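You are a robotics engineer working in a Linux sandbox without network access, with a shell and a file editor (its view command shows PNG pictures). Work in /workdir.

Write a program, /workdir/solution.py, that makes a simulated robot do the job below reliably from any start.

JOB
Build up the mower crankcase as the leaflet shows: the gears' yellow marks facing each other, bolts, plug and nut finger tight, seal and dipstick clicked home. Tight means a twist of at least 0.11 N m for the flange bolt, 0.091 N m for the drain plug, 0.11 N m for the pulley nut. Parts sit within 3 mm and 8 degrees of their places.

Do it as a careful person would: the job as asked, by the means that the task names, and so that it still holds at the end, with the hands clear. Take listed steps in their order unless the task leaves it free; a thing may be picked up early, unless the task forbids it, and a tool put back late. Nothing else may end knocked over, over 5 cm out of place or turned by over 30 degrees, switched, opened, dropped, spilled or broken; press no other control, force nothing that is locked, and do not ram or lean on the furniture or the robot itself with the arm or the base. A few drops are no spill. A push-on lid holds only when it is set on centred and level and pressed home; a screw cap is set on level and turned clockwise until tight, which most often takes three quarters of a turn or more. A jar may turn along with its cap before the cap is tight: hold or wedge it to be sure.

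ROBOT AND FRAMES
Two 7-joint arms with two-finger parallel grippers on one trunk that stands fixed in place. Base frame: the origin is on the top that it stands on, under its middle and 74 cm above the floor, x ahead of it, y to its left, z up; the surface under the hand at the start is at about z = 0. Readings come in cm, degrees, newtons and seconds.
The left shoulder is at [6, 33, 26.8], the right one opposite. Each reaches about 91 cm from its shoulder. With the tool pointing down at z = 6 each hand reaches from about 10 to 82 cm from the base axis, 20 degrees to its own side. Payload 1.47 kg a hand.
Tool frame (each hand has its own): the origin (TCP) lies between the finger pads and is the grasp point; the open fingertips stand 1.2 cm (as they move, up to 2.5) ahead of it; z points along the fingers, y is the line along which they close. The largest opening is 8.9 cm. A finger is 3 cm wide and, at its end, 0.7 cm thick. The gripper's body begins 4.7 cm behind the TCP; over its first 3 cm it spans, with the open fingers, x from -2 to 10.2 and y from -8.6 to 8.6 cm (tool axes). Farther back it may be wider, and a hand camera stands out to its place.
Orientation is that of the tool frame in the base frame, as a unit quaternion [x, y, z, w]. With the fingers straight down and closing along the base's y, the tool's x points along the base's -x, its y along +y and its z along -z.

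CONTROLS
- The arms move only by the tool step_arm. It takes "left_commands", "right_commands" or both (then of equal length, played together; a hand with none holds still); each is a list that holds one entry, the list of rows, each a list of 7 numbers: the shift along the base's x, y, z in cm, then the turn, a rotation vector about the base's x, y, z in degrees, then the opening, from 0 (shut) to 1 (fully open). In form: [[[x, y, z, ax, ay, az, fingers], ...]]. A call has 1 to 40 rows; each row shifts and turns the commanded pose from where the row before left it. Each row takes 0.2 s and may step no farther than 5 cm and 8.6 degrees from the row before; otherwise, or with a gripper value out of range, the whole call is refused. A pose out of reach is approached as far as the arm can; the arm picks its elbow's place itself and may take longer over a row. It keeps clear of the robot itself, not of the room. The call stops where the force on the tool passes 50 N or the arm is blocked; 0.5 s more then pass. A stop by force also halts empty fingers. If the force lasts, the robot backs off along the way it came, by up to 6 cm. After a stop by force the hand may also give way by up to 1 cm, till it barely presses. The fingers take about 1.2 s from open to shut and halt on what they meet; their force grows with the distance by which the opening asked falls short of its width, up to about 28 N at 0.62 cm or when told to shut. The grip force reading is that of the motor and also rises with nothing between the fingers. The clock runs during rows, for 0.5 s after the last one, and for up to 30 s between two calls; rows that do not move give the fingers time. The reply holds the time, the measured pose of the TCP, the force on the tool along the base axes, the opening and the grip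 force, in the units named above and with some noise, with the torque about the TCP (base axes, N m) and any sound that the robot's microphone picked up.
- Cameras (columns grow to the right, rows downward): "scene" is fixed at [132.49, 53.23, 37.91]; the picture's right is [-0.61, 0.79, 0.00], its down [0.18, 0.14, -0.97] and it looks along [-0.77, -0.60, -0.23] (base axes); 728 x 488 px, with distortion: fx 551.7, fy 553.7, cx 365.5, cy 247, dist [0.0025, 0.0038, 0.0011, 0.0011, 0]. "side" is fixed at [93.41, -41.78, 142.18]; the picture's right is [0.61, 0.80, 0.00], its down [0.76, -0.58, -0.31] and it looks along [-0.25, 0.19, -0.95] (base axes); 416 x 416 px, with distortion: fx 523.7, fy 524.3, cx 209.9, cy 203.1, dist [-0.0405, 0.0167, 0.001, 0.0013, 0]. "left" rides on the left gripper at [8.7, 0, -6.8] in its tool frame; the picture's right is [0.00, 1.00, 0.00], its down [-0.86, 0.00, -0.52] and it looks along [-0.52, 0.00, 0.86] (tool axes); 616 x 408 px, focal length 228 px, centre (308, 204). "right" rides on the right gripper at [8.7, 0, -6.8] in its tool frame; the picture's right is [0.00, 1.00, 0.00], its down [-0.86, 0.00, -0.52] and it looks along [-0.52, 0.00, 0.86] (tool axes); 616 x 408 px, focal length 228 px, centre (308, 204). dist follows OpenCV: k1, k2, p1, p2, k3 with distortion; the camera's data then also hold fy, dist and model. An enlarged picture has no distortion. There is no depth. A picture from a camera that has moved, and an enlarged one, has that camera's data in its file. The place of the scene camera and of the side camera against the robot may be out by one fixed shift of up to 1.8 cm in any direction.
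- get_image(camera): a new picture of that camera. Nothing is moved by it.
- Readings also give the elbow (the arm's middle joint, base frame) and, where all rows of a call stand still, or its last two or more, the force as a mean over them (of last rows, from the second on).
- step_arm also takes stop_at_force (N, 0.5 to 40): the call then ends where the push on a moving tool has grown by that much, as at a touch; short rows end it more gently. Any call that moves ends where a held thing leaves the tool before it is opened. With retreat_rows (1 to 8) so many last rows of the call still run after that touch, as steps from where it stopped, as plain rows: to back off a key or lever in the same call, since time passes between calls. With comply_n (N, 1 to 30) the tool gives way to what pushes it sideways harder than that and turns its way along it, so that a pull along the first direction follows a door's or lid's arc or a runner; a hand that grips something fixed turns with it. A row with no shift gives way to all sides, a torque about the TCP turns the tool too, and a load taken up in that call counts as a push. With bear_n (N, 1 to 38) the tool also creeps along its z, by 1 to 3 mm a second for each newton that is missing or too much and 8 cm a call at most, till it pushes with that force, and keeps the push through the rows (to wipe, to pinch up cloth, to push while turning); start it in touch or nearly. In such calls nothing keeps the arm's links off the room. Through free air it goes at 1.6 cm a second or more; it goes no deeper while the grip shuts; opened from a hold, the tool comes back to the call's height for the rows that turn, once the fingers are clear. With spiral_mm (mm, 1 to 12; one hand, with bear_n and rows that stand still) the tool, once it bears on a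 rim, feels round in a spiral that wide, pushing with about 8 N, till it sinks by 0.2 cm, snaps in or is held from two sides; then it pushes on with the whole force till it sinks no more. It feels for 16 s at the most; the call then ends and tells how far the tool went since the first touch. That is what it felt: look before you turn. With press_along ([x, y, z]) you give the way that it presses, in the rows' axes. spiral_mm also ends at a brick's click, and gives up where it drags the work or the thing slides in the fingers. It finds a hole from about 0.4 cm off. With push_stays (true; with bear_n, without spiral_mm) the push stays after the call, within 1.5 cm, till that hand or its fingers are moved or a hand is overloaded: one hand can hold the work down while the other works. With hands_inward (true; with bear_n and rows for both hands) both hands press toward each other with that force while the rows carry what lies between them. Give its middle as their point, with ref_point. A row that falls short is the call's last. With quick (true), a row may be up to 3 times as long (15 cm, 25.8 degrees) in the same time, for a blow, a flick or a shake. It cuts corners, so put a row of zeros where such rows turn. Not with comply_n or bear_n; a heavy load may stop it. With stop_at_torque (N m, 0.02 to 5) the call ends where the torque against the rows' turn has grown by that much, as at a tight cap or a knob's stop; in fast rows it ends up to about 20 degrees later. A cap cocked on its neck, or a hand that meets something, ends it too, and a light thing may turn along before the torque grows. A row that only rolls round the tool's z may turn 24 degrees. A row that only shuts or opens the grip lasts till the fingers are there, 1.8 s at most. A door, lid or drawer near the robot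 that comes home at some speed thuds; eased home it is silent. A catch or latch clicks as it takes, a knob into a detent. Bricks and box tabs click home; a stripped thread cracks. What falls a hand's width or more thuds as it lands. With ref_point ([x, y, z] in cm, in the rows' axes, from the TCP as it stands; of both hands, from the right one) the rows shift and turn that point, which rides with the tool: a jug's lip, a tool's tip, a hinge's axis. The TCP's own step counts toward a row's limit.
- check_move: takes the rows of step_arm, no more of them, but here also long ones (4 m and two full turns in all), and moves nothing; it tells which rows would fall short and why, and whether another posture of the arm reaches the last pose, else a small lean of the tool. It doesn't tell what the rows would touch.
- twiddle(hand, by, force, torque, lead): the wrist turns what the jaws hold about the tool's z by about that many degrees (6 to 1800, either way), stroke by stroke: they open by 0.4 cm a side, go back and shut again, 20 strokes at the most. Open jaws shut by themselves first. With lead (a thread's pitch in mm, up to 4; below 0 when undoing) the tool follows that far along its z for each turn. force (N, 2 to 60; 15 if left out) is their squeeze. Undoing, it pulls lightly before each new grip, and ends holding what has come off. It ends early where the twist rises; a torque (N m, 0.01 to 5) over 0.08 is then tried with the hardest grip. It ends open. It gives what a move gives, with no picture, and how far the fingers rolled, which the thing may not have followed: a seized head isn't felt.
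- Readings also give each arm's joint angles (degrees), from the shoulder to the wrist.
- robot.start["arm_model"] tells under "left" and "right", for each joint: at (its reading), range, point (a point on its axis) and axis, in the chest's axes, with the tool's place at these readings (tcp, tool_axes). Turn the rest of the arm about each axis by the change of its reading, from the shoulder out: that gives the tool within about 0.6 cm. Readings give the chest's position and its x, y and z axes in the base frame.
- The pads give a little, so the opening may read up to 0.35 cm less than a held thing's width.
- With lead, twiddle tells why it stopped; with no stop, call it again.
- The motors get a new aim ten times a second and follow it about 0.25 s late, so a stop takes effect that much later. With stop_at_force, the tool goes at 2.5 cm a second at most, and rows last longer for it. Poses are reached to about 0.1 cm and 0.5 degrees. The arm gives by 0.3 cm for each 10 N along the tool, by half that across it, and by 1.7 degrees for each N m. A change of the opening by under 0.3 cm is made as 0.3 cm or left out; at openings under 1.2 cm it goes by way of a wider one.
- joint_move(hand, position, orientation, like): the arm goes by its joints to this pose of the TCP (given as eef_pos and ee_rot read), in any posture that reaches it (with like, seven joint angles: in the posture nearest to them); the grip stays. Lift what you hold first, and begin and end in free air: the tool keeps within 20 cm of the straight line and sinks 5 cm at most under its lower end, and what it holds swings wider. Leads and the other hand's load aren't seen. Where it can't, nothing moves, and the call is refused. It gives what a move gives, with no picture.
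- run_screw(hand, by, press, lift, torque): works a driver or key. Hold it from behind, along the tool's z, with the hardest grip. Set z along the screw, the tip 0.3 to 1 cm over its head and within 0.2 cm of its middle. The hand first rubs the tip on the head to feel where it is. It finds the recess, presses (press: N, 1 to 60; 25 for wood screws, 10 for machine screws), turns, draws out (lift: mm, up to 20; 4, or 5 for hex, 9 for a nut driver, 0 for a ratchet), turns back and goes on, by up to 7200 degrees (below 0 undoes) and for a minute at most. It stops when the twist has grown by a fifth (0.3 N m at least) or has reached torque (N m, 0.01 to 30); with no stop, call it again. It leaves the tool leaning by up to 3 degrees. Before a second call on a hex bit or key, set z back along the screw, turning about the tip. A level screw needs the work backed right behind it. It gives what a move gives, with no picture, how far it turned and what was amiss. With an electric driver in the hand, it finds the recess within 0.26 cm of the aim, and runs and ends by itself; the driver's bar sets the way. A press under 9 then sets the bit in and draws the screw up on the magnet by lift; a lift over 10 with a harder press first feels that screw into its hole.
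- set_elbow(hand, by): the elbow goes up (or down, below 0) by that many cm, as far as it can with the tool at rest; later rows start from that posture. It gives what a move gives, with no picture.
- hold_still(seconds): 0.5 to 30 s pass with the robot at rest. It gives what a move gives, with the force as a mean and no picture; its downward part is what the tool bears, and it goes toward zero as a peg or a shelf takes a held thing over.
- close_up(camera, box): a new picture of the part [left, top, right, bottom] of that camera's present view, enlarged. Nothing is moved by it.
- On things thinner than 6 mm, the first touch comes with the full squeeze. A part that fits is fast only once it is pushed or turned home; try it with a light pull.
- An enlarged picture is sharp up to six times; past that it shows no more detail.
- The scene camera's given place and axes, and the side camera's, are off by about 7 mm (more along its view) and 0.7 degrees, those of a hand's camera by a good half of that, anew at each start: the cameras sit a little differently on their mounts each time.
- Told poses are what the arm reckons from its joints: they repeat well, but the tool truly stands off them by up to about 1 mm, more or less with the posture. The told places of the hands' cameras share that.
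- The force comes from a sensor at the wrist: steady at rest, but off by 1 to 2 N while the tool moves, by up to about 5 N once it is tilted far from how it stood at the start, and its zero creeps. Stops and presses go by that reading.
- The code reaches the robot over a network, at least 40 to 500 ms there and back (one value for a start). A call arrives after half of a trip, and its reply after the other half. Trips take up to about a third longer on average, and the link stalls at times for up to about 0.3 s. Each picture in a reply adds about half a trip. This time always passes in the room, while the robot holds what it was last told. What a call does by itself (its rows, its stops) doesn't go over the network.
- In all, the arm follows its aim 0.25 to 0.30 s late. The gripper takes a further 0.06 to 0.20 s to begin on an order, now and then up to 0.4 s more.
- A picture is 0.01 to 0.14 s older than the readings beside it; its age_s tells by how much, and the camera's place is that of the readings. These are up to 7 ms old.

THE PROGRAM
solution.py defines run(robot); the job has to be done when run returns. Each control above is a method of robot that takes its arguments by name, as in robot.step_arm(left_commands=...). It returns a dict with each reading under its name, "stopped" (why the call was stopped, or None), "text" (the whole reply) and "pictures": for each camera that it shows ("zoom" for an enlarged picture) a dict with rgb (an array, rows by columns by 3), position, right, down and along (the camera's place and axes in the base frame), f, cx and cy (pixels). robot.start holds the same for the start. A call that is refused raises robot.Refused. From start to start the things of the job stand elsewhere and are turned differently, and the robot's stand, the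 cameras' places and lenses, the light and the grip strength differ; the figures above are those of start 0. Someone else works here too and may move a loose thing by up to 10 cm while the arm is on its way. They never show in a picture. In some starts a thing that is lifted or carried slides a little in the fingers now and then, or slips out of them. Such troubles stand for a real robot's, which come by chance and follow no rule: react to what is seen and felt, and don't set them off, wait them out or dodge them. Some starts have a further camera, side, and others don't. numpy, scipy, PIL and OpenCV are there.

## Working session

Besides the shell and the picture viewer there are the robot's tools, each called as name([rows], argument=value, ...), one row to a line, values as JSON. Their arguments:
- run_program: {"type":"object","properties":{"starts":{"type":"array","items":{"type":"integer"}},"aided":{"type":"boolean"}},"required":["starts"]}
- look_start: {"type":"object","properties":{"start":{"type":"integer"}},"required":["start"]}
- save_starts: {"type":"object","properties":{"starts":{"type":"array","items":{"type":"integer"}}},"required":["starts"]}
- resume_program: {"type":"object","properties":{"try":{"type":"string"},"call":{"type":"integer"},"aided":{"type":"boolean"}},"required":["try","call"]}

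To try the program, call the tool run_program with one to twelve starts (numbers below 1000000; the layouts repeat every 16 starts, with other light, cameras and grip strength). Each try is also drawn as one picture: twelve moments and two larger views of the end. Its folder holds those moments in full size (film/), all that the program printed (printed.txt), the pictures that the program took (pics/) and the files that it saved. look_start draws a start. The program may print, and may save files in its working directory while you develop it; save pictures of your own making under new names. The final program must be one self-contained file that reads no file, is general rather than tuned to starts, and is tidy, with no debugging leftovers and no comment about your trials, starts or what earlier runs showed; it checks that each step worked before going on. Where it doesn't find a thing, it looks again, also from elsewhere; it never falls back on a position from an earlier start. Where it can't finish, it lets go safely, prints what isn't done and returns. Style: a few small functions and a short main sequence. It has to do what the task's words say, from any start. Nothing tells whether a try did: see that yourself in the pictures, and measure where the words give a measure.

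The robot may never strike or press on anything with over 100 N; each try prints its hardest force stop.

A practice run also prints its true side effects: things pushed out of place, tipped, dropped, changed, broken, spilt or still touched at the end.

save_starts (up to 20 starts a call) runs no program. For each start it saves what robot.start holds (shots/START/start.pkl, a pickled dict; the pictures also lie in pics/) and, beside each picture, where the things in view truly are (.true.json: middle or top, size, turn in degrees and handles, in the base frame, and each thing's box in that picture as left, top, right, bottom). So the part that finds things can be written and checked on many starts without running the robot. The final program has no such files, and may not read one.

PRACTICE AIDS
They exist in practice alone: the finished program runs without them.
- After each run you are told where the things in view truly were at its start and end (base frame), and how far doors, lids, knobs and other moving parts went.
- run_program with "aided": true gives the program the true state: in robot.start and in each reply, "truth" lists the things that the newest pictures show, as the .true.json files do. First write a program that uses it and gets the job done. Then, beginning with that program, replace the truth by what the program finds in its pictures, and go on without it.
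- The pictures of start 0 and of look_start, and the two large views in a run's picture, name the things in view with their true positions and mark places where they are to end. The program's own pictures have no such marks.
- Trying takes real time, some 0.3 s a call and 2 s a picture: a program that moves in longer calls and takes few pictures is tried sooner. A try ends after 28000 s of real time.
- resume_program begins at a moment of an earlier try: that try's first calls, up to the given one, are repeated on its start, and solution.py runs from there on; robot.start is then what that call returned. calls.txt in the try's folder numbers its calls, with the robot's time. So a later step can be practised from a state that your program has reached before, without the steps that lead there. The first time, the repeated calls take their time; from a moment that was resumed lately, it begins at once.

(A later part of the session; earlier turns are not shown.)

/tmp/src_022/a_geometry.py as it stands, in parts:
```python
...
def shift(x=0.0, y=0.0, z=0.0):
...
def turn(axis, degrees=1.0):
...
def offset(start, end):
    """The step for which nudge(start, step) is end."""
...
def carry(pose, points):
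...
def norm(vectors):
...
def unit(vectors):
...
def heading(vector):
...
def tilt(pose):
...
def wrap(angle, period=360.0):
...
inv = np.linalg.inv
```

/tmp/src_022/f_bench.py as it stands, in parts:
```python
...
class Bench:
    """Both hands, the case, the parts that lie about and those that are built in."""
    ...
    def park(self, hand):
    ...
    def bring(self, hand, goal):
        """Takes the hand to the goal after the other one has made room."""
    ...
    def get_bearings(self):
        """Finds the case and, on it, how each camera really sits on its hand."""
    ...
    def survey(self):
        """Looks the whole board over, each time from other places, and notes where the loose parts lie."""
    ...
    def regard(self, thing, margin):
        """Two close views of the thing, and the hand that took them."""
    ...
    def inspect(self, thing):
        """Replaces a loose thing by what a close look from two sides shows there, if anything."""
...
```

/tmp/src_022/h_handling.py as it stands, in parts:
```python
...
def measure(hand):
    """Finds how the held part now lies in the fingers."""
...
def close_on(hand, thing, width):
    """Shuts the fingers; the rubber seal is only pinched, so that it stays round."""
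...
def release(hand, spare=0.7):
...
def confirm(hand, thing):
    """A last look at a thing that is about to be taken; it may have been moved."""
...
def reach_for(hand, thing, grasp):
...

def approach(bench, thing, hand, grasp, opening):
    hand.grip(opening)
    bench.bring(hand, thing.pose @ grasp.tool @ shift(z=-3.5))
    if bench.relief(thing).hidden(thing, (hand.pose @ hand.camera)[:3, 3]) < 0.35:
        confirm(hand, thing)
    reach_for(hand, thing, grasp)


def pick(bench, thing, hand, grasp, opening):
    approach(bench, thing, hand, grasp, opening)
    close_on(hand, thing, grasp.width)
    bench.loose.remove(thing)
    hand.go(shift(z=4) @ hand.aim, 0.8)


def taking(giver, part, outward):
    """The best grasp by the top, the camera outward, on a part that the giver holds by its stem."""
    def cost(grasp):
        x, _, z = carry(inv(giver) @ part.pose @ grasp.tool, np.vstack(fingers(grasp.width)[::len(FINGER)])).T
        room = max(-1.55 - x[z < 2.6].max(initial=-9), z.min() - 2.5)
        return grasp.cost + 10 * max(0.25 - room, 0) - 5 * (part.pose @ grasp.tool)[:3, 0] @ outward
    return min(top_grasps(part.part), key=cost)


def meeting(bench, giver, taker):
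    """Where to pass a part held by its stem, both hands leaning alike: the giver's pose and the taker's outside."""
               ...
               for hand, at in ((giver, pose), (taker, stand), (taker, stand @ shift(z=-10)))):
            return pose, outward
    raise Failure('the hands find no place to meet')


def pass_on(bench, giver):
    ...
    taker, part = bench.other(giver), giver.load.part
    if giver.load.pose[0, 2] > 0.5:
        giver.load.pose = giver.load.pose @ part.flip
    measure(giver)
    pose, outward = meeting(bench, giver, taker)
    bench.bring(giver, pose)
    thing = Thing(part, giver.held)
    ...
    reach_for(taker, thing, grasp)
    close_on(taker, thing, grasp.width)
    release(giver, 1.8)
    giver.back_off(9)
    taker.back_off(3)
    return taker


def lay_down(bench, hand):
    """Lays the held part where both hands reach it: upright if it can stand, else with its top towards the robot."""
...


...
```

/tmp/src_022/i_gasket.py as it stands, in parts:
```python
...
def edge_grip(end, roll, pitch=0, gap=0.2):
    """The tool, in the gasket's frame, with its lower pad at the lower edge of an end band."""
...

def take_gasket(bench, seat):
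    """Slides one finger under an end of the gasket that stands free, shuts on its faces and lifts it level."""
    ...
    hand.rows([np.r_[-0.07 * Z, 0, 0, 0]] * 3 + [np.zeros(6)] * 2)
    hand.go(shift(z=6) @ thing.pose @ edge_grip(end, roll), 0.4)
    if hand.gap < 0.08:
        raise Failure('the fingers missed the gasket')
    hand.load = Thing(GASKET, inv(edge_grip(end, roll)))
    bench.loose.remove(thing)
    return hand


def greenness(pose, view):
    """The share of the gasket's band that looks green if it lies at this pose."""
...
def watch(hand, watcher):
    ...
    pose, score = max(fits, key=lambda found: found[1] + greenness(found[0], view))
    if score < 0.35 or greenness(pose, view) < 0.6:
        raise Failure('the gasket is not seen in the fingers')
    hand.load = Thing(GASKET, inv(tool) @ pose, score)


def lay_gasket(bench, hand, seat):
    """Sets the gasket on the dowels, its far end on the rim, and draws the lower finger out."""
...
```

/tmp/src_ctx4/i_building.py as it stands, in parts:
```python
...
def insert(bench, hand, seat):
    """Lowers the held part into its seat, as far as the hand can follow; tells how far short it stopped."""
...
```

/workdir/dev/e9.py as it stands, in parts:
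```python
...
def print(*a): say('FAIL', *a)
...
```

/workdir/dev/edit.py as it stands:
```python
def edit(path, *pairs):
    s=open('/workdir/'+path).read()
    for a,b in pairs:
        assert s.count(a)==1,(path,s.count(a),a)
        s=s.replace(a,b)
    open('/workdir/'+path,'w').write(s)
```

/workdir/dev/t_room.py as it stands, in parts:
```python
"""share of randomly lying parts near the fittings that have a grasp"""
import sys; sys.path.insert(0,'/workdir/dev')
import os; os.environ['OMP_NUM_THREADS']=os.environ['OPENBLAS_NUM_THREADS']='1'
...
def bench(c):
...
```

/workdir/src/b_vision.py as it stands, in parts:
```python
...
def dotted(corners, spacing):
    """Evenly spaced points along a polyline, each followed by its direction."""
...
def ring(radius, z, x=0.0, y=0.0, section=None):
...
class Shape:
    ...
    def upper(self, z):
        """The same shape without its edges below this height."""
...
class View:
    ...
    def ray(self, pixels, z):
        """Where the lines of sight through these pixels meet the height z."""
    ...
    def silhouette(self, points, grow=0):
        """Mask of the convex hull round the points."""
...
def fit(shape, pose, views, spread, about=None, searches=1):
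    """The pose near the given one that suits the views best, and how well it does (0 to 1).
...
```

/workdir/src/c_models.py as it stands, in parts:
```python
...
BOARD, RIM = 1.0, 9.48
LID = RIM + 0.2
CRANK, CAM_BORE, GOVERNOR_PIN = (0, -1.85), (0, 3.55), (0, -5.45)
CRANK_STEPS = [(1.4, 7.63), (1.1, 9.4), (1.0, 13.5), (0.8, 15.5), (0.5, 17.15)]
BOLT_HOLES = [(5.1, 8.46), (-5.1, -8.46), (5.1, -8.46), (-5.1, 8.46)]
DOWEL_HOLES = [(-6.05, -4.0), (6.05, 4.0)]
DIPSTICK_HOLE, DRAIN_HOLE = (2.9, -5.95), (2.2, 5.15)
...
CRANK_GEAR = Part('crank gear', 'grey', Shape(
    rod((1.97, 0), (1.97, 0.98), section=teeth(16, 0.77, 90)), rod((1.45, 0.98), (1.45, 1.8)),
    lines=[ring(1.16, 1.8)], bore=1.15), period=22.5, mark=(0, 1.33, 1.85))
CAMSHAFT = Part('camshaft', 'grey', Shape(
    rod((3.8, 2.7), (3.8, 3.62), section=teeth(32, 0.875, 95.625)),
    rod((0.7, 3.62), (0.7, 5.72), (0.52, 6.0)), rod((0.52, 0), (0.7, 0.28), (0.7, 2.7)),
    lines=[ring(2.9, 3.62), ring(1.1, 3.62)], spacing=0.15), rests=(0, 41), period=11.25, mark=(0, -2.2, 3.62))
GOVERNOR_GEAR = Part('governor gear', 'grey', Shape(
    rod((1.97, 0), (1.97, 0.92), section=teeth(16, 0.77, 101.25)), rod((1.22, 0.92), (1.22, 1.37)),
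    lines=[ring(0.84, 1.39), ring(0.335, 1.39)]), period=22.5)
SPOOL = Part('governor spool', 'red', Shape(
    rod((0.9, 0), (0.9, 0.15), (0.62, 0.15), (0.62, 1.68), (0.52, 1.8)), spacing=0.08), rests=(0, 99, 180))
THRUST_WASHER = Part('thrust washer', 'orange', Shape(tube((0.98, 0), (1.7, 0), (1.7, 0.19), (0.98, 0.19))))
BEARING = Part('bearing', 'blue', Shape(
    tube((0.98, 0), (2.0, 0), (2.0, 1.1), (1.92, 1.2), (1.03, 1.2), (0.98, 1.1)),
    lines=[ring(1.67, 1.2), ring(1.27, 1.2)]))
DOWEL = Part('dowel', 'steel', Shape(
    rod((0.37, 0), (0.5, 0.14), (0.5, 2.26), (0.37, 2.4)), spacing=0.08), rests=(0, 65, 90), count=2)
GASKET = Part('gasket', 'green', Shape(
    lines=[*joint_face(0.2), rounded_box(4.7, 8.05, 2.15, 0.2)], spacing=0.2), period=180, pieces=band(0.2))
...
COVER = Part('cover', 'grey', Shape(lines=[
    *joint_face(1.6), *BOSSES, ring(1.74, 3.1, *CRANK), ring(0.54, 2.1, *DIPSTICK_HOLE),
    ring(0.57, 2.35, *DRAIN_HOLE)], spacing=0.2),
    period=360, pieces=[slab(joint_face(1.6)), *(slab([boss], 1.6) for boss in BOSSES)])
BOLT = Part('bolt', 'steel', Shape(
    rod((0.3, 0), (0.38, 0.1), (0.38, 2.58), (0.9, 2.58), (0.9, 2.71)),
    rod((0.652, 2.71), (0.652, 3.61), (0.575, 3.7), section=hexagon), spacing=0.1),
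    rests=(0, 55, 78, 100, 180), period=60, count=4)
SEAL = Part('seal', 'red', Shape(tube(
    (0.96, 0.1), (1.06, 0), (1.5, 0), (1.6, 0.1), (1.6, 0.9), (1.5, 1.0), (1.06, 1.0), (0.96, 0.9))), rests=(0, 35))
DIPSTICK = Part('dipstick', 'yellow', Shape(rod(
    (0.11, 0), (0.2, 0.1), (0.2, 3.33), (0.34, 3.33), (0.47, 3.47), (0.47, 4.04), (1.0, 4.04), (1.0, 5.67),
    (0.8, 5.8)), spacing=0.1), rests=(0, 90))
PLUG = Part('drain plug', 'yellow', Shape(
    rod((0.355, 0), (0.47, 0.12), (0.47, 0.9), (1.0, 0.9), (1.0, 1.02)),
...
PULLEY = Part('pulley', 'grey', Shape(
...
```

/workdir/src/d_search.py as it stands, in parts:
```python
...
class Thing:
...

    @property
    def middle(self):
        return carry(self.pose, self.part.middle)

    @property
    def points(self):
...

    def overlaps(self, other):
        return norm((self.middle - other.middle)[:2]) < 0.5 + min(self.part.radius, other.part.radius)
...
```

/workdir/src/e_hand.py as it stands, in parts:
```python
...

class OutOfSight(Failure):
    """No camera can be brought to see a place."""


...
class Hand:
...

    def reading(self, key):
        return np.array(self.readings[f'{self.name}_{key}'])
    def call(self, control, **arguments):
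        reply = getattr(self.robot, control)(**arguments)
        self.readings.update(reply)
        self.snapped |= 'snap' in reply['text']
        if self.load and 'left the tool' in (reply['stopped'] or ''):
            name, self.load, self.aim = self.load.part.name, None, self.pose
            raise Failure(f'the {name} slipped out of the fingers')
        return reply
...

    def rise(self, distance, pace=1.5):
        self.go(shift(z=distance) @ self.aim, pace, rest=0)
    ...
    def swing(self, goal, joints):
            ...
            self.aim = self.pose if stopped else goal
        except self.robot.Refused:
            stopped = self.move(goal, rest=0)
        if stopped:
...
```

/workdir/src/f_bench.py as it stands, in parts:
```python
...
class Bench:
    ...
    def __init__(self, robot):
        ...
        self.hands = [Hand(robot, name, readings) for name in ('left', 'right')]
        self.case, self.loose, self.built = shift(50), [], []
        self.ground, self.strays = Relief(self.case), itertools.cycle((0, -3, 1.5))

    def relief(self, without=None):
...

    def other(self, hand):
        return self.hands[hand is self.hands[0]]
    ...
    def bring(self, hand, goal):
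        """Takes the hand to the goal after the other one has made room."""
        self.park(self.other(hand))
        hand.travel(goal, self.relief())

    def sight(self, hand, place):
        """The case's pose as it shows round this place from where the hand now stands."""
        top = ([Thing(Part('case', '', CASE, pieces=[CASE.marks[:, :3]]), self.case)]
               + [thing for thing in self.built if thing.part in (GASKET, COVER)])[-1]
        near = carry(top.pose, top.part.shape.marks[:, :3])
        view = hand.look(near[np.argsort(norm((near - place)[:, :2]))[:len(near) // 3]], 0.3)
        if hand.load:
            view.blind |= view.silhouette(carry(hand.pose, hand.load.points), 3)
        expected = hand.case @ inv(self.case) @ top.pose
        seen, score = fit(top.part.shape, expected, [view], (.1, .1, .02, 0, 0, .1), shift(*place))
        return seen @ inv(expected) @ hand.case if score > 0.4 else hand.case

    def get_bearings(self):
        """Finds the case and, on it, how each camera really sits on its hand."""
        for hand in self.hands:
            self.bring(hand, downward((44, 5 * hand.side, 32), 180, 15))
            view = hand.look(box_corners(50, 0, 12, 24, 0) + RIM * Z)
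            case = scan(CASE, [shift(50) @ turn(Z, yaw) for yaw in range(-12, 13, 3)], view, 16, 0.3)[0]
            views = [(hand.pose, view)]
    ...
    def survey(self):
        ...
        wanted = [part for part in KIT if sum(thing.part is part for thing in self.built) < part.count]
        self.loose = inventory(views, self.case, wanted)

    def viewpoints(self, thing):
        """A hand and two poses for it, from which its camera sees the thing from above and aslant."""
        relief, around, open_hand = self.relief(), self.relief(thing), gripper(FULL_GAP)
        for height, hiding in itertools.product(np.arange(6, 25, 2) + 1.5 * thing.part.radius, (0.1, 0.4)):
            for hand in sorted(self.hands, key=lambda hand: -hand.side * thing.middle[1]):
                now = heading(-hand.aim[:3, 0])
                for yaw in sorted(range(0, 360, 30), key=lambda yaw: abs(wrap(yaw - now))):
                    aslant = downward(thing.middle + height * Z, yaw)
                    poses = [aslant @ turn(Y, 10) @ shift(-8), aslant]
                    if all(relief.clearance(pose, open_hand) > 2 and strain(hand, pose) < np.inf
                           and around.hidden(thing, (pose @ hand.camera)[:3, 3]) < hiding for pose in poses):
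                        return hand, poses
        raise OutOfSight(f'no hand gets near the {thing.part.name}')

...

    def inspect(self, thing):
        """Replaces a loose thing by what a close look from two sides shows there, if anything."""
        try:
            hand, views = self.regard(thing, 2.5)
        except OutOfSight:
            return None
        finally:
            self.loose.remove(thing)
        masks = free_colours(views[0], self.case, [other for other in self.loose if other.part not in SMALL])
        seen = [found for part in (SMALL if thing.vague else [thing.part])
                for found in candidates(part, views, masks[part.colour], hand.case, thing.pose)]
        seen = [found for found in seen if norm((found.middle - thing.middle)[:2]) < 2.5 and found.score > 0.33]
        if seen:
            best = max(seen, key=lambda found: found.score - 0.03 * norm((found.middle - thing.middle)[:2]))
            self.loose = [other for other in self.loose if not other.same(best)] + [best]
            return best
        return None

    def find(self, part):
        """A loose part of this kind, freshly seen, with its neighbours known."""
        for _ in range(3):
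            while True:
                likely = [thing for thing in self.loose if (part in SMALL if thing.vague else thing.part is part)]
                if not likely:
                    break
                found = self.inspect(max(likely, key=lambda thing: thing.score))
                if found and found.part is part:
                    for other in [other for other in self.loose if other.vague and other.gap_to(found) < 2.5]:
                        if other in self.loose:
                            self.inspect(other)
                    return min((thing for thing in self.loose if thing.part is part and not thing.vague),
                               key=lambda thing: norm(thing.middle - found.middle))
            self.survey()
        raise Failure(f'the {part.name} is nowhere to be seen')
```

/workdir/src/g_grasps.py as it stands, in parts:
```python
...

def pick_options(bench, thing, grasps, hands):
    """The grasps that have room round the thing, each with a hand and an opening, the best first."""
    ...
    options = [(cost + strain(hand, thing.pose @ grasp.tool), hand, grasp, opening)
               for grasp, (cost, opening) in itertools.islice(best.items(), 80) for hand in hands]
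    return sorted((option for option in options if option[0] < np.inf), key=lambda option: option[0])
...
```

```bash
cd /workdir && cat > /tmp/e1.py <<'EOF'
import sys; sys.path.insert(0,'/workdir/dev')
from edit import edit
edit('src/d_search.py',
('''    def overlaps(self, other):''','''    @property
    def on_case(self):
        return self.middle[2] > 5.7

    def overlaps(self, other):'''),
)
edit('src/e_hand.py',
('''class OutOfSight(Failure):
    """No camera can be brought to see a place."""
''','''class Slip(Failure):
    """A part has left the fingers on its way."""


class Refusal(Failure):
    """The robot has refused a call."""


class OutOfSight(Failure):
    """No camera can be brought to see a place."""
'''),
('''        reply = getattr(self.robot, control)(**arguments)
''','''        try:
            reply = getattr(self.robot, control)(**arguments)
        except self.robot.Refused as refusal:
            raise Refusal(refusal) from refusal
'''),
("raise Failure(f'the {name} slipped out of the fingers')","raise Slip(f'the {name} slipped out of the fingers')"),
("        except self.robot.Refused:\n","        except Refusal:\n"),
('''    def reading(self, key):''','''    def outward(self, point):
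        """The level direction from the shoulder to a point."""
        return unit((point - self.model['point'][0]) * [1, 1, 0])

    def reading(self, key):'''),
('''    def rise(self, distance, pace=1.5):''','''    def push(self, distance, force):
        """Down by this far with up to this force, allowing for the arm, which gives way upwards and outwards."""
        step = (distance + 0.03 * force) * Z + 0.007 * force * self.outward(self.pose[:3, 3])
        self.aim = self.pose
        self.move(shift(*-step) @ self.pose, 0.15, **({'stop_at_force': force} if force <= 40 else {}))

    def rise(self, distance, pace=1.5):'''),
)
edit('src/f_bench.py',
('''        self.case, self.loose, self.built = shift(50), [], []
        self.ground, self.strays = Relief(self.case), itertools.cycle((0, -3, 1.5))
''','''        self.case, self.loose, self.built, self.tried = shift(50), [], [], []
        self.ground, self.strays, self.before = Relief(self.case), itertools.cycle((0, -3, 1.5)), None
'''),
('''    def other(self, hand):''','''    def setbacks(self, pose):
        """What it costs to reach again for a place where a grasp has failed."""
        return 1.5 * sum(norm(pose[:3, 3] - other[:3, 3]) < 1 and np.vdot(pose[:3, :3], other[:3, :3]) > 2.88
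                         for other in self.tried)

    def other(self, hand):'''),
('''        self.park(self.other(hand))
        hand.travel(goal, self.relief())
''','''        self.park(self.other(hand))
        relief = self.relief()
        for stop in self.detour(hand, goal, relief) if hand.load and hand.load.part.radius < 4 else ():
            hand.travel(stop, relief)
        hand.travel(goal, relief)

    def detour(self, hand, goal, relief):
        """Poses on the way to the goal that keep a held part from passing over more of the case than it must."""
        start, end = (carry(inv(self.case) @ pose, hand.load.middle)[:2] for pose in (hand.aim, goal))
        corners = list(itertools.product((-9, 9), (-13, 13)))
        gates = [(-9, end[1]), (9, end[1]), (end[0], -13), (end[0], 13)]
        poses = {place: shift(*self.case[:3, :3] @ [*(place - end), 2]) @ goal for place in corners + gates}
        toll = {place: 1 + 3 * strain(hand, pose) + 99 * (relief.clearance(pose, hand.points()) < 1.5)
                for place, pose in poses.items()}

        def cost(way):
            line = dotted([start, *way, end], 0.5)[:, :2]
            return 0.5 * (np.abs(line) < (6.5, 10)).all(1).sum() + 0.06 * len(line) + sum(map(toll.get, way))
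        ways = [(), *((place,) for place in poses), *itertools.product(corners, gates)]
        return [poses[place] for place in min(ways, key=cost)]
'''),
('''        self.loose = inventory(views, self.case, wanted)
''','''        self.loose = [thing for thing in self.loose if thing.on_case] + inventory(views, self.case, wanted)

    def overview(self, hand):
        """A picture of the whole case, always from the same place."""
        hand.grip(2)
        self.bring(hand, downward(carry(self.case, (-8, 0, 30)), 180, 15))
        return hand.look(carry(self.case, box_corners(-2.5, 0, 10, 10, 0) + RIM * Z))

    def memorise(self):
        """Keeps a picture of the case as it is now."""
        hand = min(self.hands, key=lambda hand: abs(hand.aim[1, 3]))
        self.before = hand, self.overview(hand)

    def fallen(self, part):
        """What has turned up on the case since it was memorised, taken to be this part, or None."""
        hand, before = self.before
        view = self.overview(hand)
        within = np.any([view.silhouette(carry(self.case, box_corners(*box))) for box in CASE_BOXES], 0)
        found = [pixels for pixels, _, radius in patches(view, changes(before, view) & within) if radius > 0.6]
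        if not found:
            return None
        middle, _ = cv2.minEnclosingCircle(np.float32(np.argwhere(max(found, key=np.sum))[:, ::-1]))
        sight = np.array([view.ray(middle, z) for z in np.arange(RIM + 7, 5, -0.1)])
        relief = self.ground.with_parts(self.built)
        return Thing(part, shift(*sight[np.argmax(relief.above(sight) < 0)]), float(part in SMALL))
'''),
('''        relief, around, open_hand = self.relief(), self.relief(thing), gripper(FULL_GAP)
        for height, hiding in itertools.product(np.arange(6, 25, 2) + 1.5 * thing.part.radius, (0.1, 0.4)):
            for hand in sorted(self.hands, key=lambda hand: -hand.side * thing.middle[1]):
                now = heading(-hand.aim[:3, 0])
                for yaw in sorted(range(0, 360, 30), key=lambda yaw: abs(wrap(yaw - now))):
                    aslant = downward(thing.middle + height * Z, yaw)
                    poses = [aslant @ turn(Y, 10) @ shift(-8), aslant]
                    if all(relief.clearance(pose, open_hand) > 2 and strain(hand, pose) < np.inf
                           and around.hidden(thing, (pose @ hand.camera)[:3, 3]) < hiding for pose in poses):
                        return hand, poses
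''','''        relief, around, heights = self.relief(), self.relief(thing), np.arange(6, 25, 2) + 1.5 * thing.part.radius
        for limit, height, hiding, lean in itertools.product((0.5, 9), heights, (0.1, 0.4), (0, 15)):
            for hand in sorted(self.hands, key=lambda hand: -hand.side * thing.middle[1]):
                now, points = heading(-hand.aim[:3, 0]), gripper(hand.gap)
                leaning = shift(*thing.middle) @ turn(np.cross(hand.outward(thing.middle), Z), lean)
                for yaw in sorted(range(0, 360, 30), key=lambda yaw: abs(wrap(yaw - now))):
                    aslant = leaning @ downward(height * Z, yaw)
                    poses = [aslant @ turn(Y, 10) @ shift(-8), aslant]
                    if all(around.hidden(thing, (pose @ hand.camera)[:3, 3]) < hiding
                           and relief.clearance(pose, points) > 2 and strain(hand, pose) < limit for pose in poses):
                        return hand, poses
'''),
)
s=open('/workdir/src/f_bench.py').read()
s=s[:s.index('    def inspect(self, thing):')]+'''    def inspect(self, thing):
        """Replaces a loose thing by what a close look from two sides shows round it; gives what is at its place."""
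        try:
            hand, views = self.regard(thing, 2.5)
        except OutOfSight:
            return None
        finally:
            self.loose.remove(thing)
        if thing.on_case:
            seen = [found for found in hunt(thing, views) if found.score > 0.45]
        else:
            masks = free_colours(views[0], self.case, [other for other in self.loose if other.part not in SMALL])
            seen = [found for part in (SMALL if thing.part in SMALL else [thing.part])
                    for found in candidates(part, views, masks[part.colour], hand.case, thing.pose)]
        away = {found: norm((found.middle - thing.middle)[:2]) for found in seen}
        seen.sort(key=lambda found: 0.03 * away[found] + 0.05 * (tilt(found.pose) > 150) - found.score)
        kept = [found for found in seen if away[found] < 2.5 and found.score > 0.33][:1]
        for found in seen if thing.part in SMALL and not thing.on_case else ():
            if found.score > 0.45 and not any(found.overlaps(other) or found.gap_to(other) < 0.5 for other in kept):
                kept.append(found)
        for found in kept:
            level(found, views)
        self.loose = [other for other in self.loose if not any(map(other.same, kept))] + kept
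        return kept[0] if kept and away[kept[0]] < 2.5 else None

    def promise(self, thing):
        """How much is to be hoped from going for this thing next."""
        return thing.score - 0.5 * sum(norm(pose[:3, 3] - thing.middle) < 5 for pose in self.tried)

    def find(self, part):
        """A loose part of this kind, freshly seen, with its neighbours known."""
        for _ in range(3):
            for _ in range(12):
                likely = [thing for thing in self.loose if (part in SMALL if thing.vague else thing.part is part)]
                found = likely and self.inspect(max(likely, key=self.promise))
                if found and found.part is part:
                    for other in [other for other in self.loose if other.vague and other.gap_to(found) < 2.5]:
                        if other in self.loose:
                            self.inspect(other)
                    return min((thing for thing in self.loose if thing.part is part and not thing.vague),
                               key=lambda thing: norm(thing.middle - found.middle))
            self.survey()
            self.loose += filter(None, [self.fallen(part)])
        raise Failure(f'the {part.name} is nowhere to be seen')
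'''
open('/workdir/src/f_bench.py','w').write(s)
EOF
python3 /tmp/e1.py && cat dev/t_room.py dev/t_insp.py
```

```text
"""share of randomly lying parts near the fittings that have a grasp"""
import sys; sys.path.insert(0,'/workdir/dev')
import os; os.environ['OMP_NUM_THREADS']=os.environ['OPENBLAS_NUM_THREADS']='1'
from lib import *
def bench(c):
    b=Bench(FakeRobot(0)); K=shift(49.5,c); b.case=K; b.ground=Relief(K)
    for h in b.hands: h.case=K
    return b
def lying(b,part,rest,rng,zone):
    while True:
        x,y=rng.uniform(zone[0],zone[1]),rng.uniform(zone[2],zone[3]); at=carry(b.case,(x,y,0))
        t=Thing(part,shift(*at[:2],floor_at(b.case,at))@turn(Z,rng.uniform(0,360))@next(part.attitudes(rest)))
        low=t.points[t.points[:,2]<t.points[:,2].min()+.1]
        if b.ground.above(t.points).min()>-.02 and b.ground.above(low).max()<.15: return t
if __name__=='__main__':
    part={p.name:p for p in KIT}[sys.argv[1]]; rest=int(sys.argv[2]); rng=np.random.default_rng(int(sys.argv[3])); out=[]
    for i in range(int(sys.argv[4])):
        b=bench(rng.choice([-10,-5,0,5,10])); t=lying(b,part,rest,rng,(7.5,17.5,-12,22) if i%3 else (-16,10,-18,20)); b.loose=[t]; t0=time.process_time()
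        o=pick_options(b,t,stem_grasps(t),b.hands); l=o or pick_options(b,t,loose_grasps(t),b.hands)
        out.append((carry(inv(b.case),t.middle)[:2],heading(t.pose[:3,2]),o[0][0] if o else np.inf,l[0][0] if l else np.inf,time.process_time()-t0,b.case[1,3]))
    pickle.dump(out,open(f'/tmp/room{sys.argv[3]}.pkl','wb'))
    c=np.array([o[2:5] for o in out]); print(part.name,'stem',np.isfinite(c[:,0]).mean(),'cost>2',(c[:,0]>2).mean(),'any',np.isfinite(c[:,1]).mean(),'cpu',c[:,2].mean())
    for o in out:
        if o[2]==np.inf: print(o[0].round(1),round(o[1]),o[5],'loose',round(o[3],2))
import sys; sys.path.insert(0,'/workdir/dev')
import os; os.environ['OMP_NUM_THREADS']=os.environ['OPENBLAS_NUM_THREADS']='1'
from lib import *
cv2.setNumThreads(1)
PARTS={p.name:p for p in KIT}
def one(run):
    R=records(run); loose=[Thing(PARTS[n],p,s) for n,p,s in [r for r in R if r['kind']=='loose'][0]['things']]
    V=[r for r in R if r['kind']=='view' and r['tag']]
    lines=[]; ims=[]
    for a,b in zip(V[::2],V[1::2]):
        th=[t for t in loose if np.allclose(t.pose,a['tag'][1])][0]
        if ONLY and th.part.name not in ONLY: continue
        views=[toview(a),toview(b)]; K=views[0].case
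        t=time.process_time()
        known=[o for o in loose if o is not th and o.part not in SMALL]
        kinds=SMALL if th.part in SMALL else [th.part]
        masks=free_colours(views[0],K,known)
        F=sorted([c for p in kinds for c in candidates(p,views,masks[p.colour],K) if norm((c.middle-th.middle)[:2])<2.5],key=lambda c:-c.score)
        t=time.process_time()-t
        if F:
            f=F[0]; alt=[c for c in F if c.part is not f.part or abs(tilt(c.pose)-tilt(f.pose))>20 or norm(c.middle-f.middle)>.4]
            lines.append(f'{run[-2:]} {th.part.name[:9]:9} {th.score:.2f} -> {f.part.name[:9]:9} {f.score:.2f} m{match(f.part.shape,f.pose,views):.2f} {show(f.pose).round(2)} low {f.points[:,2].min():.2f} alt {alt[0].part.name[:5]+" %.2f"%alt[0].score if alt else ""} {t:.0f}s')
        else: lines.append(f'{run[-2:]} {th.part.name[:9]:9} {th.score:.2f} -> none')
        c=(F[0] if F else th).middle; pair=[]
        for v in views:
            u,w=v.project(c); r=(F[0] if F else th).part.shape.size*.45*v.f/norm(c-v.pose[:3,3])+15
            im=draw(v,[(F[0].part.shape,F[0].pose)] if F else [],1,box=(u-r,w-r,u+r,w+r))
            pair.append(cv2.resize(im,(120,120),interpolation=cv2.INTER_AREA) if im.size else np.zeros((120,120,3),'u1'))
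        im=np.hstack(pair); cv2.putText(im,lines[-1][:2]+' '+(f'{F[0].part.name[:5]} {F[0].score:.2f}' if F else 'none'),(2,12),0,.45,(0,255,255),1); ims.append(im)
    return lines,ims
ONLY=sys.argv[1].split(',') if sys.argv[1]!='all' else []
if __name__=='__main__':
    from multiprocessing import Pool
    ims=[]
    for lines,im in Pool(2).imap(one,[f'009_start{s}' for s in sys.argv[2:]]): print('\n'.join(lines)); ims+=im
    montage(ims,7,'/tmp/m.png')
```

```bash
cd /workdir && cat > /tmp/e2.py <<'EOF'
import sys; sys.path.insert(0,'/workdir/dev')
from edit import edit
edit('src/h_handling.py',
('''def approach(bench, thing, hand, grasp, opening):
    hand.grip(opening)
    bench.bring(hand, thing.pose @ grasp.tool @ shift(z=-3.5))
    if bench.relief(thing).hidden(thing, (hand.pose @ hand.camera)[:3, 3]) < 0.35:
        confirm(hand, thing)
    reach_for(hand, thing, grasp)


def pick(bench, thing, hand, grasp, opening):
    approach(bench, thing, hand, grasp, opening)
    close_on(hand, thing, grasp.width)
    bench.loose.remove(thing)
    hand.go(shift(z=4) @ hand.aim, 0.8)
''','''def pick(bench, thing, hand, grasp, opening):
    """Takes a loose thing and lifts it; the try counts as a setback until the thing is seen in the fingers."""
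    bench.tried.append(thing.pose @ grasp.tool)
    hand.grip(opening)
    bench.bring(hand, thing.pose @ grasp.tool @ shift(z=-3.5))
    if bench.relief(thing).hidden(thing, (hand.pose @ hand.camera)[:3, 3]) < 0.35:
        confirm(hand, thing)
    reach_for(hand, thing, grasp)
    close_on(hand, thing, grasp.width)
    bench.loose.remove(thing)
    hand.source = thing.pose
    hand.go(shift(z=4) @ hand.aim, 0.8)
    if hand.load.pose[0, 2] > 0.5 and thing.part is DOWEL:
        hand.load.pose = hand.load.pose @ DOWEL.flip
    measure(hand)
    bench.tried.pop()
'''),
('''    if giver.load.pose[0, 2] > 0.5:
        giver.load.pose = giver.load.pose @ part.flip
    measure(giver)
    pose, outward''','''    pose, outward'''),
('''    close_on(taker, thing, grasp.width)
    release(giver, 1.8)
    giver.back_off(9)
    taker.back_off(3)
''','''    close_on(taker, thing, grasp.width)
    taker.source = giver.source
    release(giver, 1.8)
    giver.back_off(9)
    taker.back_off(3)
    measure(taker)
'''),
)
s=open('/workdir/src/h_handling.py').read()
s=s[:s.index('def lay_down(')]+'''def resting_place(bench, hand):
    """A tool pose that lays the held part where both hands reach it, else where it came from.

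    It is to stand upright if it can, else to lie with its top towards the robot.
    """
    part, relief, points, ways = hand.load.part, bench.relief().grown(1), hand.points(), []
    lies = part in STEMS and (tilt(hand.load.pose) < 160 or part in (BOLT, DIPSTICK, PLUG))
    for yaw, pitch in itertools.product(range(0, 360, 30), (0, -20, 20, -35, 35, -50, 50)):
        tool = downward((0, 0, 0), yaw, pitch)
        pose = tool @ hand.load.pose
        cost = abs(pitch) + 0.2 * abs(wrap(heading(pose[:3, 2]) - 180)) if lies else min(tilt(pose), 180 - tilt(pose))
        step = [*-carry(pose, part.middle)[:2], BOARD + 0.03 - carry(tool, points)[:, 2].min()]
        ways.append((cost + 0.1 * abs(wrap(yaw - 180)), shift(*step) @ tool))
    around = np.vstack([ring(share * (part.shape.size / 2 + 0.5), BOARD)[::10] for share in (0.3, 0.65, 1)])
    spots = carry(bench.case, np.mgrid[-10:11:2.5, -37.5:38:2.5, 0:1].reshape(3, -1).T) * [1, 1, 0]
    spots = [spot for spot in spots if abs(relief.above(around + spot)).max() < 0.1]
    spots.sort(key=lambda spot: norm(spot - 47 * X) + 0.4 * abs(spot[1] - hand.aim[1, 3]))
    for (_, tool), spot in itertools.product(sorted(ways, key=lambda way: way[0]), spots[:25]):
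        pose = shift(*spot) @ tool
        if relief.clearance(pose, points) > 0 and strain(hand, pose) < 0.8 and part is not COVER:
            return pose
    return hand.source @ inv(hand.load.pose)


def lay_down(bench, hand):
    pose = resting_place(bench, hand)
    bench.bring(hand, shift(z=2) @ pose)
    hand.feel(shift(z=-0.2) @ pose, 0.25)
    thing = Thing(hand.load.part, hand.held)
    release(hand, 1.5)
    thing.pose = shift(z=-bench.relief().above(thing.points).min()) @ thing.pose
    bench.loose.append(thing)
    hand.rise(5)


def shove(bench, thing):
    """Pushes a thing out of a tight spot with the shut fingers; tells whether there was a way to."""
    relief, shut, options = bench.relief(thing), gripper(0), []
    height = thing.points[:, 2].min() + 0.25 + fingertip(0)
    for angle, yaw, aside in itertools.product(range(0, 360, 15), range(0, 360, 90), (0, -0.8, 0.8)):
        way = turn(Z, angle)[:3, 0]
        behind = ((thing.middle - thing.points) @ way).max() + (1.1 if yaw % 180 else 2.0)
        start = downward((*(thing.middle - behind * way + aside * np.cross(Z, way))[:2], height), angle + yaw)
        steps = [shift(*far * way) for far in np.linspace(0, 3, 9)]
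        if all(relief.clearance(step @ start, shut) > 0.05 and relief.clearance(step, thing.points) > -0.3
               for step in steps):
            around = carry(shift(*thing.middle + 2.6 * way), np.vstack([ring(r, 0)[::20] for r in (1.5, 2.2, 3)]))
            cost = 4 * (relief.above(around) < 0).mean() + 0.3 * abs(aside) + bench.setbacks(start)
            cost += 0.12 / (max(relief.leeway(start, shut), 0) + 0.04)
            options += [(cost + strain(hand, start), hand, start, steps[-1] @ start) for hand in bench.hands]
    cost, hand, start, end = min(options, key=lambda option: option[0], default=(np.inf, None, None, None))
    if cost < np.inf:
        bench.tried.append(start)
        hand.grip(0)
        bench.bring(hand, shift(z=3) @ start)
        if hand.feel(start) < 0.25:
            hand.feel(end, 0.3)
            thing.pose = shift(*0.8 * (hand.pose - start)[:3, 3] * [1, 1, 0]) @ thing.pose
        hand.rise(4)
    return cost < np.inf


def fetch(bench, seat):
    """Picks a part for the seat; gives the hand that holds it by its top, or None if it had to be laid better first."""
    thing, part, ways = bench.find(seat.part), seat.part, []
    if part in (DOWEL, NUT) and tilt(thing.pose) > 90:
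        thing.pose = thing.pose @ part.flip
    if tilt(thing.pose) < 48:
        ways = [(cost + placing(bench, hand, seat, grasp)[0] - 2.5, None, hand, grasp, opening) for
                cost, hand, grasp, opening in pick_options(bench, thing, top_grasps(part))[:160 // len(seat.yaws)]]
    elif part in STEMS:
        takers = [hand for hand in bench.hands if placing(bench, hand, seat, next(top_grasps(part)))[0] < np.inf]
        ways = [(cost, pass_on, hand, grasp, opening) for cost, hand, grasp, opening
                in pick_options(bench, thing, stem_grasps(thing)) if bench.other(hand) in takers]
    if all(way[0] > 2.5 for way in ways):
        ways += [(cost + 1.5, lay_down, *how) for cost, *how in pick_options(bench, thing, loose_grasps(thing))]
    cost, then, *how = min(ways, key=lambda way: way[0], default=(np.inf, None))
    if cost > 4.5 and part is not CAMSHAFT and shove(bench, thing):
        return None
    if cost == np.inf:
        bench.tried.append(thing.pose)
        raise Failure(f'the fingers have no room at the {part.name}')
    pick(bench, thing, *how)
    return then(bench, how[0]) if then else how[0]
'''
open('/workdir/src/h_handling.py','w').write(s)
edit('src/g_grasps.py',
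('def pick_options(bench, thing, grasps, hands):','def pick_options(bench, thing, grasps):'),
('in itertools.islice(best.items(), 80) for hand in hands]','in itertools.islice(best.items(), 80) for hand in bench.hands]'))
edit('src/i_gasket.py',
('''    if score < 0.35 or greenness(pose, view) < 0.6:
        raise Failure('the gasket is not seen in the fingers')
    hand.load = Thing(GASKET, inv(tool) @ pose, score)
''','''    if score > 0.35 and greenness(pose, view) > 0.6:
        hand.load = Thing(GASKET, inv(tool) @ pose, score)
'''),
('''    hand.go(shift(z=6) @ thing.pose @ edge_grip(end, roll), 0.4)
    if hand.gap < 0.08:
        raise Failure('the fingers missed the gasket')
    hand.load = Thing(GASKET, inv(edge_grip(end, roll)))
''','''    hand.go(shift(z=6) @ thing.pose @ edge_grip(end, roll), 0.4)
    if hand.gap < 0.08:
        raise Failure('the fingers missed the gasket')
    hand.load, hand.source = Thing(GASKET, inv(edge_grip(end, roll))), thing.pose
'''),
('def take_gasket(bench, seat):','def take_gasket(bench, seat):'),
)
EOF
python3 /tmp/e2.py && sed -n '/^def line_up/,$p' src/j_building.py | head -5
```

```text
def line_up(bench, hand, seat):
    """Brings the held part to just over its mate; gives the height to which the hand can take it."""
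    measure(hand)
    _, pose, drop = placing(bench, hand, seat, Grasp(inv(hand.load.pose), hand.gap + 0.2))
    if pose is None:
```

```bash
cd /workdir && cat > /tmp/e3.py <<'EOF'
import sys; sys.path.insert(0,'/workdir/dev')
from edit import edit
edit('src/h_handling.py',
('''    if hand.load.pose[0, 2] > 0.5 and thing.part is DOWEL:
        hand.load.pose = hand.load.pose @ DOWEL.flip
''',''),
('''    pose, outward = meeting(bench, giver, taker)
''','''    if part is DOWEL and giver.load.pose[0, 2] > 0.5:
        giver.load.pose = giver.load.pose @ part.flip
    pose, outward = meeting(bench, giver, taker)
'''))
EOF
python3 /tmp/e3.py
cat > src/j_building.py <<'EOF'


# ---------------------------------------------------------------- building in

class Seat:
    """Where a part belongs.

    entry: the height at which it starts to meet its mate. top: the height at which it is clear of everything.
    free: the height down to which it goes before it has to be pressed or screwed. lead: its thread's pitch in mm.
    snaps: whether it clicks home. sunk: how much of it is then hidden. yaws: the turns in which it may sit.
    drop: how far it may slide down by itself where the hand cannot follow.
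    """

    def __init__(self, part, place, z, entry, top=None, free=None, lead=0, snaps=False, sunk=0.0,
                 yaws=range(0, 360, 30), drop=0.5):
        self.part, self.place, self.entry, self.top = part, np.array([*place, z]), entry, top or entry
        self.free, self.lead, self.snaps, self.yaws, self.drop = free or z, lead, snaps, yaws, drop
        self.shape = part.shape.upper(sunk - 0.01)
        self.served, self.fast = False, not (lead or snaps)

    def poses(self, case):
        return [case @ shift(*self.place) @ turn(Z, yaw) for yaw in self.yaws]


SHAFT_END = CRANK_STEPS[-1][1]
SEATS = [
    Seat(CRANK_GEAR, CRANK, 7.63, 9.4, SHAFT_END, yaws=[0], drop=2),
    Seat(CAMSHAFT, CAM_BORE, 4.95, 6.8, 7.2, sunk=2.7, yaws=[0]),
    Seat(GOVERNOR_GEAR, GOVERNOR_PIN, 7.6, 10.25, yaws=np.arange(0, 360, 22.5)),
    Seat(SPOOL, GOVERNOR_PIN, 9.0, 10.25),
    Seat(THRUST_WASHER, CRANK, 9.43, 13.5, SHAFT_END, drop=1.5),
    Seat(BEARING, CRANK, 9.63, 13.5, SHAFT_END, free=12.95),
    *[Seat(DOWEL, hole, 8.5, RIM, free=8.95, sunk=1.05) for hole in DOWEL_HOLES],
    Seat(GASKET, (0, 0), RIM, 10.9, SHAFT_END, yaws=[0, 180]),
    Seat(COVER, (0, 0), LID, 11.0, SHAFT_END, yaws=[0]),
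    *[Seat(BOLT, hole, 8.7, 11.28, free=9.5, lead=1.25, sunk=2.58) for hole in BOLT_HOLES],
    Seat(SEAL, CRANK, 12.13, 13.5, SHAFT_END, free=12.9, snaps=True, sunk=0.65),
    Seat(DIPSTICK, DIPSTICK_HOLE, 7.74, 11.78, free=8.4, snaps=True, sunk=4.04),
    Seat(PLUG, DRAIN_HOLE, 11.13, 12.03, free=11.8, lead=1.25, sunk=0.9),
    Seat(PULLEY, CRANK, 13.5, 15.5, SHAFT_END, yaws=[0]),
    Seat(PULLEY_WASHER, CRANK, 15.5, SHAFT_END, drop=0.8),
    Seat(NUT, CRANK, 15.8, SHAFT_END, free=16.8, lead=1.5)]
TWIST = 0.18


def line_up(bench, hand, seat):
    """Brings the held part to just over its mate; gives the height to which the hand can take it."""
    _, pose, drop = placing(bench, hand, seat, Grasp(inv(hand.load.pose), hand.gap + 0.2))
    if pose is None:
        raise Failure(f'the {seat.part.name} lies badly in the fingers')
    bench.bring(hand, shift(z=seat.top + 0.9 - pose[2, 3]) @ pose @ inv(hand.load.pose))
    seat.served = True
    measure(hand)
    lowest = max(seat.free, pose[2, 3] + drop)
    pose = bench.sight(hand, pose[:3, 3]) @ inv(hand.case) @ pose
    for height in sorted({seat.top + 0.25, seat.entry + 0.6, seat.entry + 0.2}, reverse=True):
        if lowest < height < hand.held[2, 3] - 0.2:
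            hand.feel(shift(z=height - pose[2, 3]) @ pose @ inv(hand.load.pose))
    return lowest


def lower(hand, seat, lowest):
    """Takes the held part down, feeling round where it stands on a rim; tells whether it got there."""
    for force in (5, 6, 12):
        beyond = 0.03 * force if lowest == seat.free else 0
        hand.sink(max(hand.held[2, 3] - lowest, 0) + beyond, force)
        if hand.held[2, 3] < lowest + 0.2:
            break
        if force < 7:
            hand.rows([np.zeros(6)] * 3, bear_n=8, spiral_mm=3, press_along=[0, 0, -1])
    measure(hand)
    return hand.held[2, 3] < lowest + 0.25


def screw_in(hand, seat):
    """Turns the part between the fingers until it is tight."""
    for _ in range(4):
        reply = hand.call('twiddle', hand=hand.name, by=1800, force=15, torque=TWIST, lead=seat.lead)
        hand.aim, hand.opening = hand.pose, hand.gap
        seat.fast = 'rose to the torque' in reply['text']
        if seat.fast or reply['stopped']:
            break


def wring(hand):
    """Works a tight part in by twisting it to and fro under a push."""
    hand.grip(0)
    for force, times in ((8, 1), (12, 2)):
        twists = ([5] * 4 + [-5] * 8 + [5] * 4) * times
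        hand.rows([np.r_[0, 0, 0, twist * Z] for twist in twists], bear_n=force, press_along=[0, 0, -1], comply_n=2)


def leave(hand, seat):
    """Screws or wrings in the part that is between the fingers, if it needs that, and lets go."""
    hand.load = None
    if seat.part is DOWEL:
        wring(hand)
    screw_in(hand, seat) if seat.lead else release(hand)
    hand.rise(4)


def deliver(bench, seat):
    """Fetches the part and leaves it in its seat."""
    if seat.part is GASKET:
        holder = next((hand for hand in bench.hands if hand.load), None)
        return lay_gasket(bench, holder or take_gasket(bench, seat), seat)
    hand = next(filter(None, (fetch(bench, seat) for _ in range(4))), None)
    if hand is None:
        raise Failure(f'the {seat.part.name} lies badly')
    for _ in range(3):
        if lower(hand, seat, line_up(bench, hand, seat)):
            return leave(hand, seat)
        hand.rise(seat.top + 1.5 - hand.held[2, 3], 0.5)
        measure(hand)
    raise Failure(f'the {seat.part.name} does not go in')


def examine(bench, seat):
    """The part as it is seen in its seat, or None."""
    part = seat.part
    hand, views = bench.regard(Thing(part, seat.poses(bench.case)[0]), 2)
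    seen, pose = [], seat.poses(hand.case)[0]
    for height in np.arange(0, seat.entry + 0.4 - pose[2, 3], 0.4):
        guess = shift(z=height) @ pose
        found, score = fit(seat.shape, orient(part, guess, views) if part.period == 60 else guess, views,
                           (.05, .05, .2, 2, 2, 3), shift(*carry(guess, part.middle)))
        found = orient(part, found, views) if part.mark else found
        seen.append(Thing(part, bench.case @ inv(hand.case) @ found, score - 0.02 * height))
    best = max(seen, key=lambda thing: thing.score)
    if part is GASKET and greenness(hand.case @ inv(bench.case) @ best.pose, views[0]) < 0.5:
        return None
    return best if best.score > 0.35 else None


def misfit(bench, seat, thing):
    """How far the part is from home, as a share of what is allowed."""
    home = min(seat.poses(bench.case), key=lambda pose: abs(offset(pose, thing.pose)[5]))
    x, y, z = thing.middle - carry(home, seat.part.middle)
    yaw = offset(home, thing.pose)[5] * (len(seat.yaws) <= 2)
    return max(np.hypot(x, y) / 0.3, abs(z) / 0.25, abs(yaw) / 8, tilt(thing.pose) / min(8, 12 / seat.part.radius))


# For pressing with the fingertips: the opening and the places on the part's top.
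PRESSES = {GOVERNOR_GEAR: (1.2, [(0, 0)]), GASKET: (1.3, DOWEL_HOLES), COVER: (3.4, [CRANK])}


def press(bench, seat, thing, forces):
    """Pushes the part down with the fingertips, leaning the hand where the shaft's end would meet its palm."""
    gap, places = PRESSES.get(seat.part, (2.3 if tuple(seat.place[:2]) == CRANK else 0, [(0, 0)]))
    relief, points = bench.relief(), gripper(gap)
    for place in places:
        top = carry(bench.case, seat.place + [*place, seat.part.height])
        poses = [downward(top, yaw, pitch) @ shift(1.25 * np.sign(pitch), 0, -fingertip(gap))
                 for yaw in range(0, 360, 30) for pitch in (0, 34)]
        options = [(strain(hand, pose) + 0.02 * (180 - tilt(pose)), hand, pose) for pose in poses
                   if relief.clearance(shift(z=0.15) @ pose, points) > 0 for hand in bench.hands]
        cost, hand, pose = min(options, key=lambda option: option[0], default=(np.inf, None, None))
        if cost == np.inf:
            raise Failure(f'there is no room to press the {seat.part.name}')
        pose, above = hand.case @ inv(bench.case) @ pose, thing.points[:, 2].max() - top[2] + 1
        hand.grip(gap)
        bench.bring(hand, shift(z=max(above, seat.top + 1 - top[2])) @ pose)
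        hand.feel(shift(z=above - 0.7) @ pose)
        hand.snapped = False
        for force in forces:
            if not hand.snapped:
                hand.push(np.clip(hand.pose[2, 3] - pose[2, 3], 0, above), force)
                hand.go(shift(z=hand.pose[2, 3] - pose[2, 3] + 0.4) @ pose, 0.5)
        seat.fast |= seat.snaps and (hand.snapped or max(forces) > 40)
        hand.rise(max(4, seat.top + 1 - top[2]))


def regrip(bench, seat, thing):
    """Takes hold of the part in its seat once more, to screw or wring it in further."""
    for _, hand, grasp, opening in pick_options(bench, thing, top_grasps(seat.part)):
        bench.tried.append(thing.pose @ grasp.tool)
        hand.grip(opening)
        bench.bring(hand, thing.pose @ grasp.tool @ shift(z=-3.5))
        reach_for(hand, Thing(seat.part, bench.sight(hand, thing.middle) @ inv(bench.case) @ thing.pose), grasp)
        return leave(hand, seat)
    raise Failure(f'the fingers have no room at the {seat.part.name}')


def mend(bench, seat, thing, count):
    """Goes on with a part that is in its seat but not home, harder each time; in the end it is to be put in anew."""
    if seat.lead or seat.part is DOWEL:
        regrip(bench, seat, thing)
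    elif seat.snaps:
        press(bench, seat, thing, (40, 40, 55) if count else (40, 40))
    elif seat.part is BEARING:
        press(bench, seat, thing, (40, 55) if count > 1 else (40,))
    elif count % 3 < 2:
        press(bench, seat, thing, (30,) if count % 3 else (15,))
    else:
        seat.served = False
        bench.loose.append(thing)
EOF
cat > src/z_main.py <<'EOF'


# ---------------------------------------------------------------- the job

def recover(bench):
    """After a failure: both hands draw back, and what they hold is laid down, except for the gasket."""
    for hand in sorted(bench.hands, key=lambda hand: hand.load is not None):
        hand.aim = hand.pose
        if hand.gap < 0.08:
            hand.load = None
        if hand.pose[2, 3] < 24:
            hand.move(shift(z=4) @ hand.aim if hand.load or tilt(hand.aim) > 150 else hand.aim @ shift(z=-4), 1.0)
    for hand in bench.hands:
        if hand.load and hand.load.part is not GASKET:
            lay_down(bench, hand)


def trace(bench, seat, in_seat):
    """Looks for a lost part on the case and on the board; in_seat tells whether it may have fallen into place."""
    thing = bench.fallen(seat.part)
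    seat.served = bool(thing) and in_seat and norm((thing.middle - carry(bench.case, seat.place))[:2]) < 1.2
    if not seat.served:
        bench.loose += filter(None, [thing])
        bench.survey()


def install(bench, seat):
    """Builds one part in and goes on with it until it is seen to be home."""
    trouble, mends, bench.before = None, itertools.count(), None
    for attempt in range(14):
        try:
            if trouble:
                recover(bench)
                if isinstance(trouble, Slip) or attempt % 3 == 2 and not seat.served:
                    trace(bench, seat, True)
                trouble = None
            if bench.before is None:
                bench.memorise()
            if not seat.served:
                deliver(bench, seat)
            thing, count = examine(bench, seat), next(mends)
            if thing is None:
                trace(bench, seat, False)
            elif seat.fast and misfit(bench, seat, thing) < (0.7 if count < 2 else 1):
                return bench.built.append(thing)
            else:
                mend(bench, seat, thing, count)
        except Failure as failure:
            trouble, seat.served = failure, seat.served and not any(hand.load for hand in bench.hands)
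            print(f'{failure}; trying again')
    raise Failure(f'the {seat.part.name} could not be built in')


def run(robot):
    bench = Bench(robot)
    try:
        bench.get_bearings()
        bench.survey()
        for seat in SEATS:
            install(bench, seat)
    except Failure as failure:
        print(f'Stopped: {failure}. Not done:', ', '.join(seat.part.name for seat in SEATS[len(bench.built):]))
        recover(bench)
    for hand in bench.hands:
        bench.park(hand)
EOF
```

```text
(no output)
```

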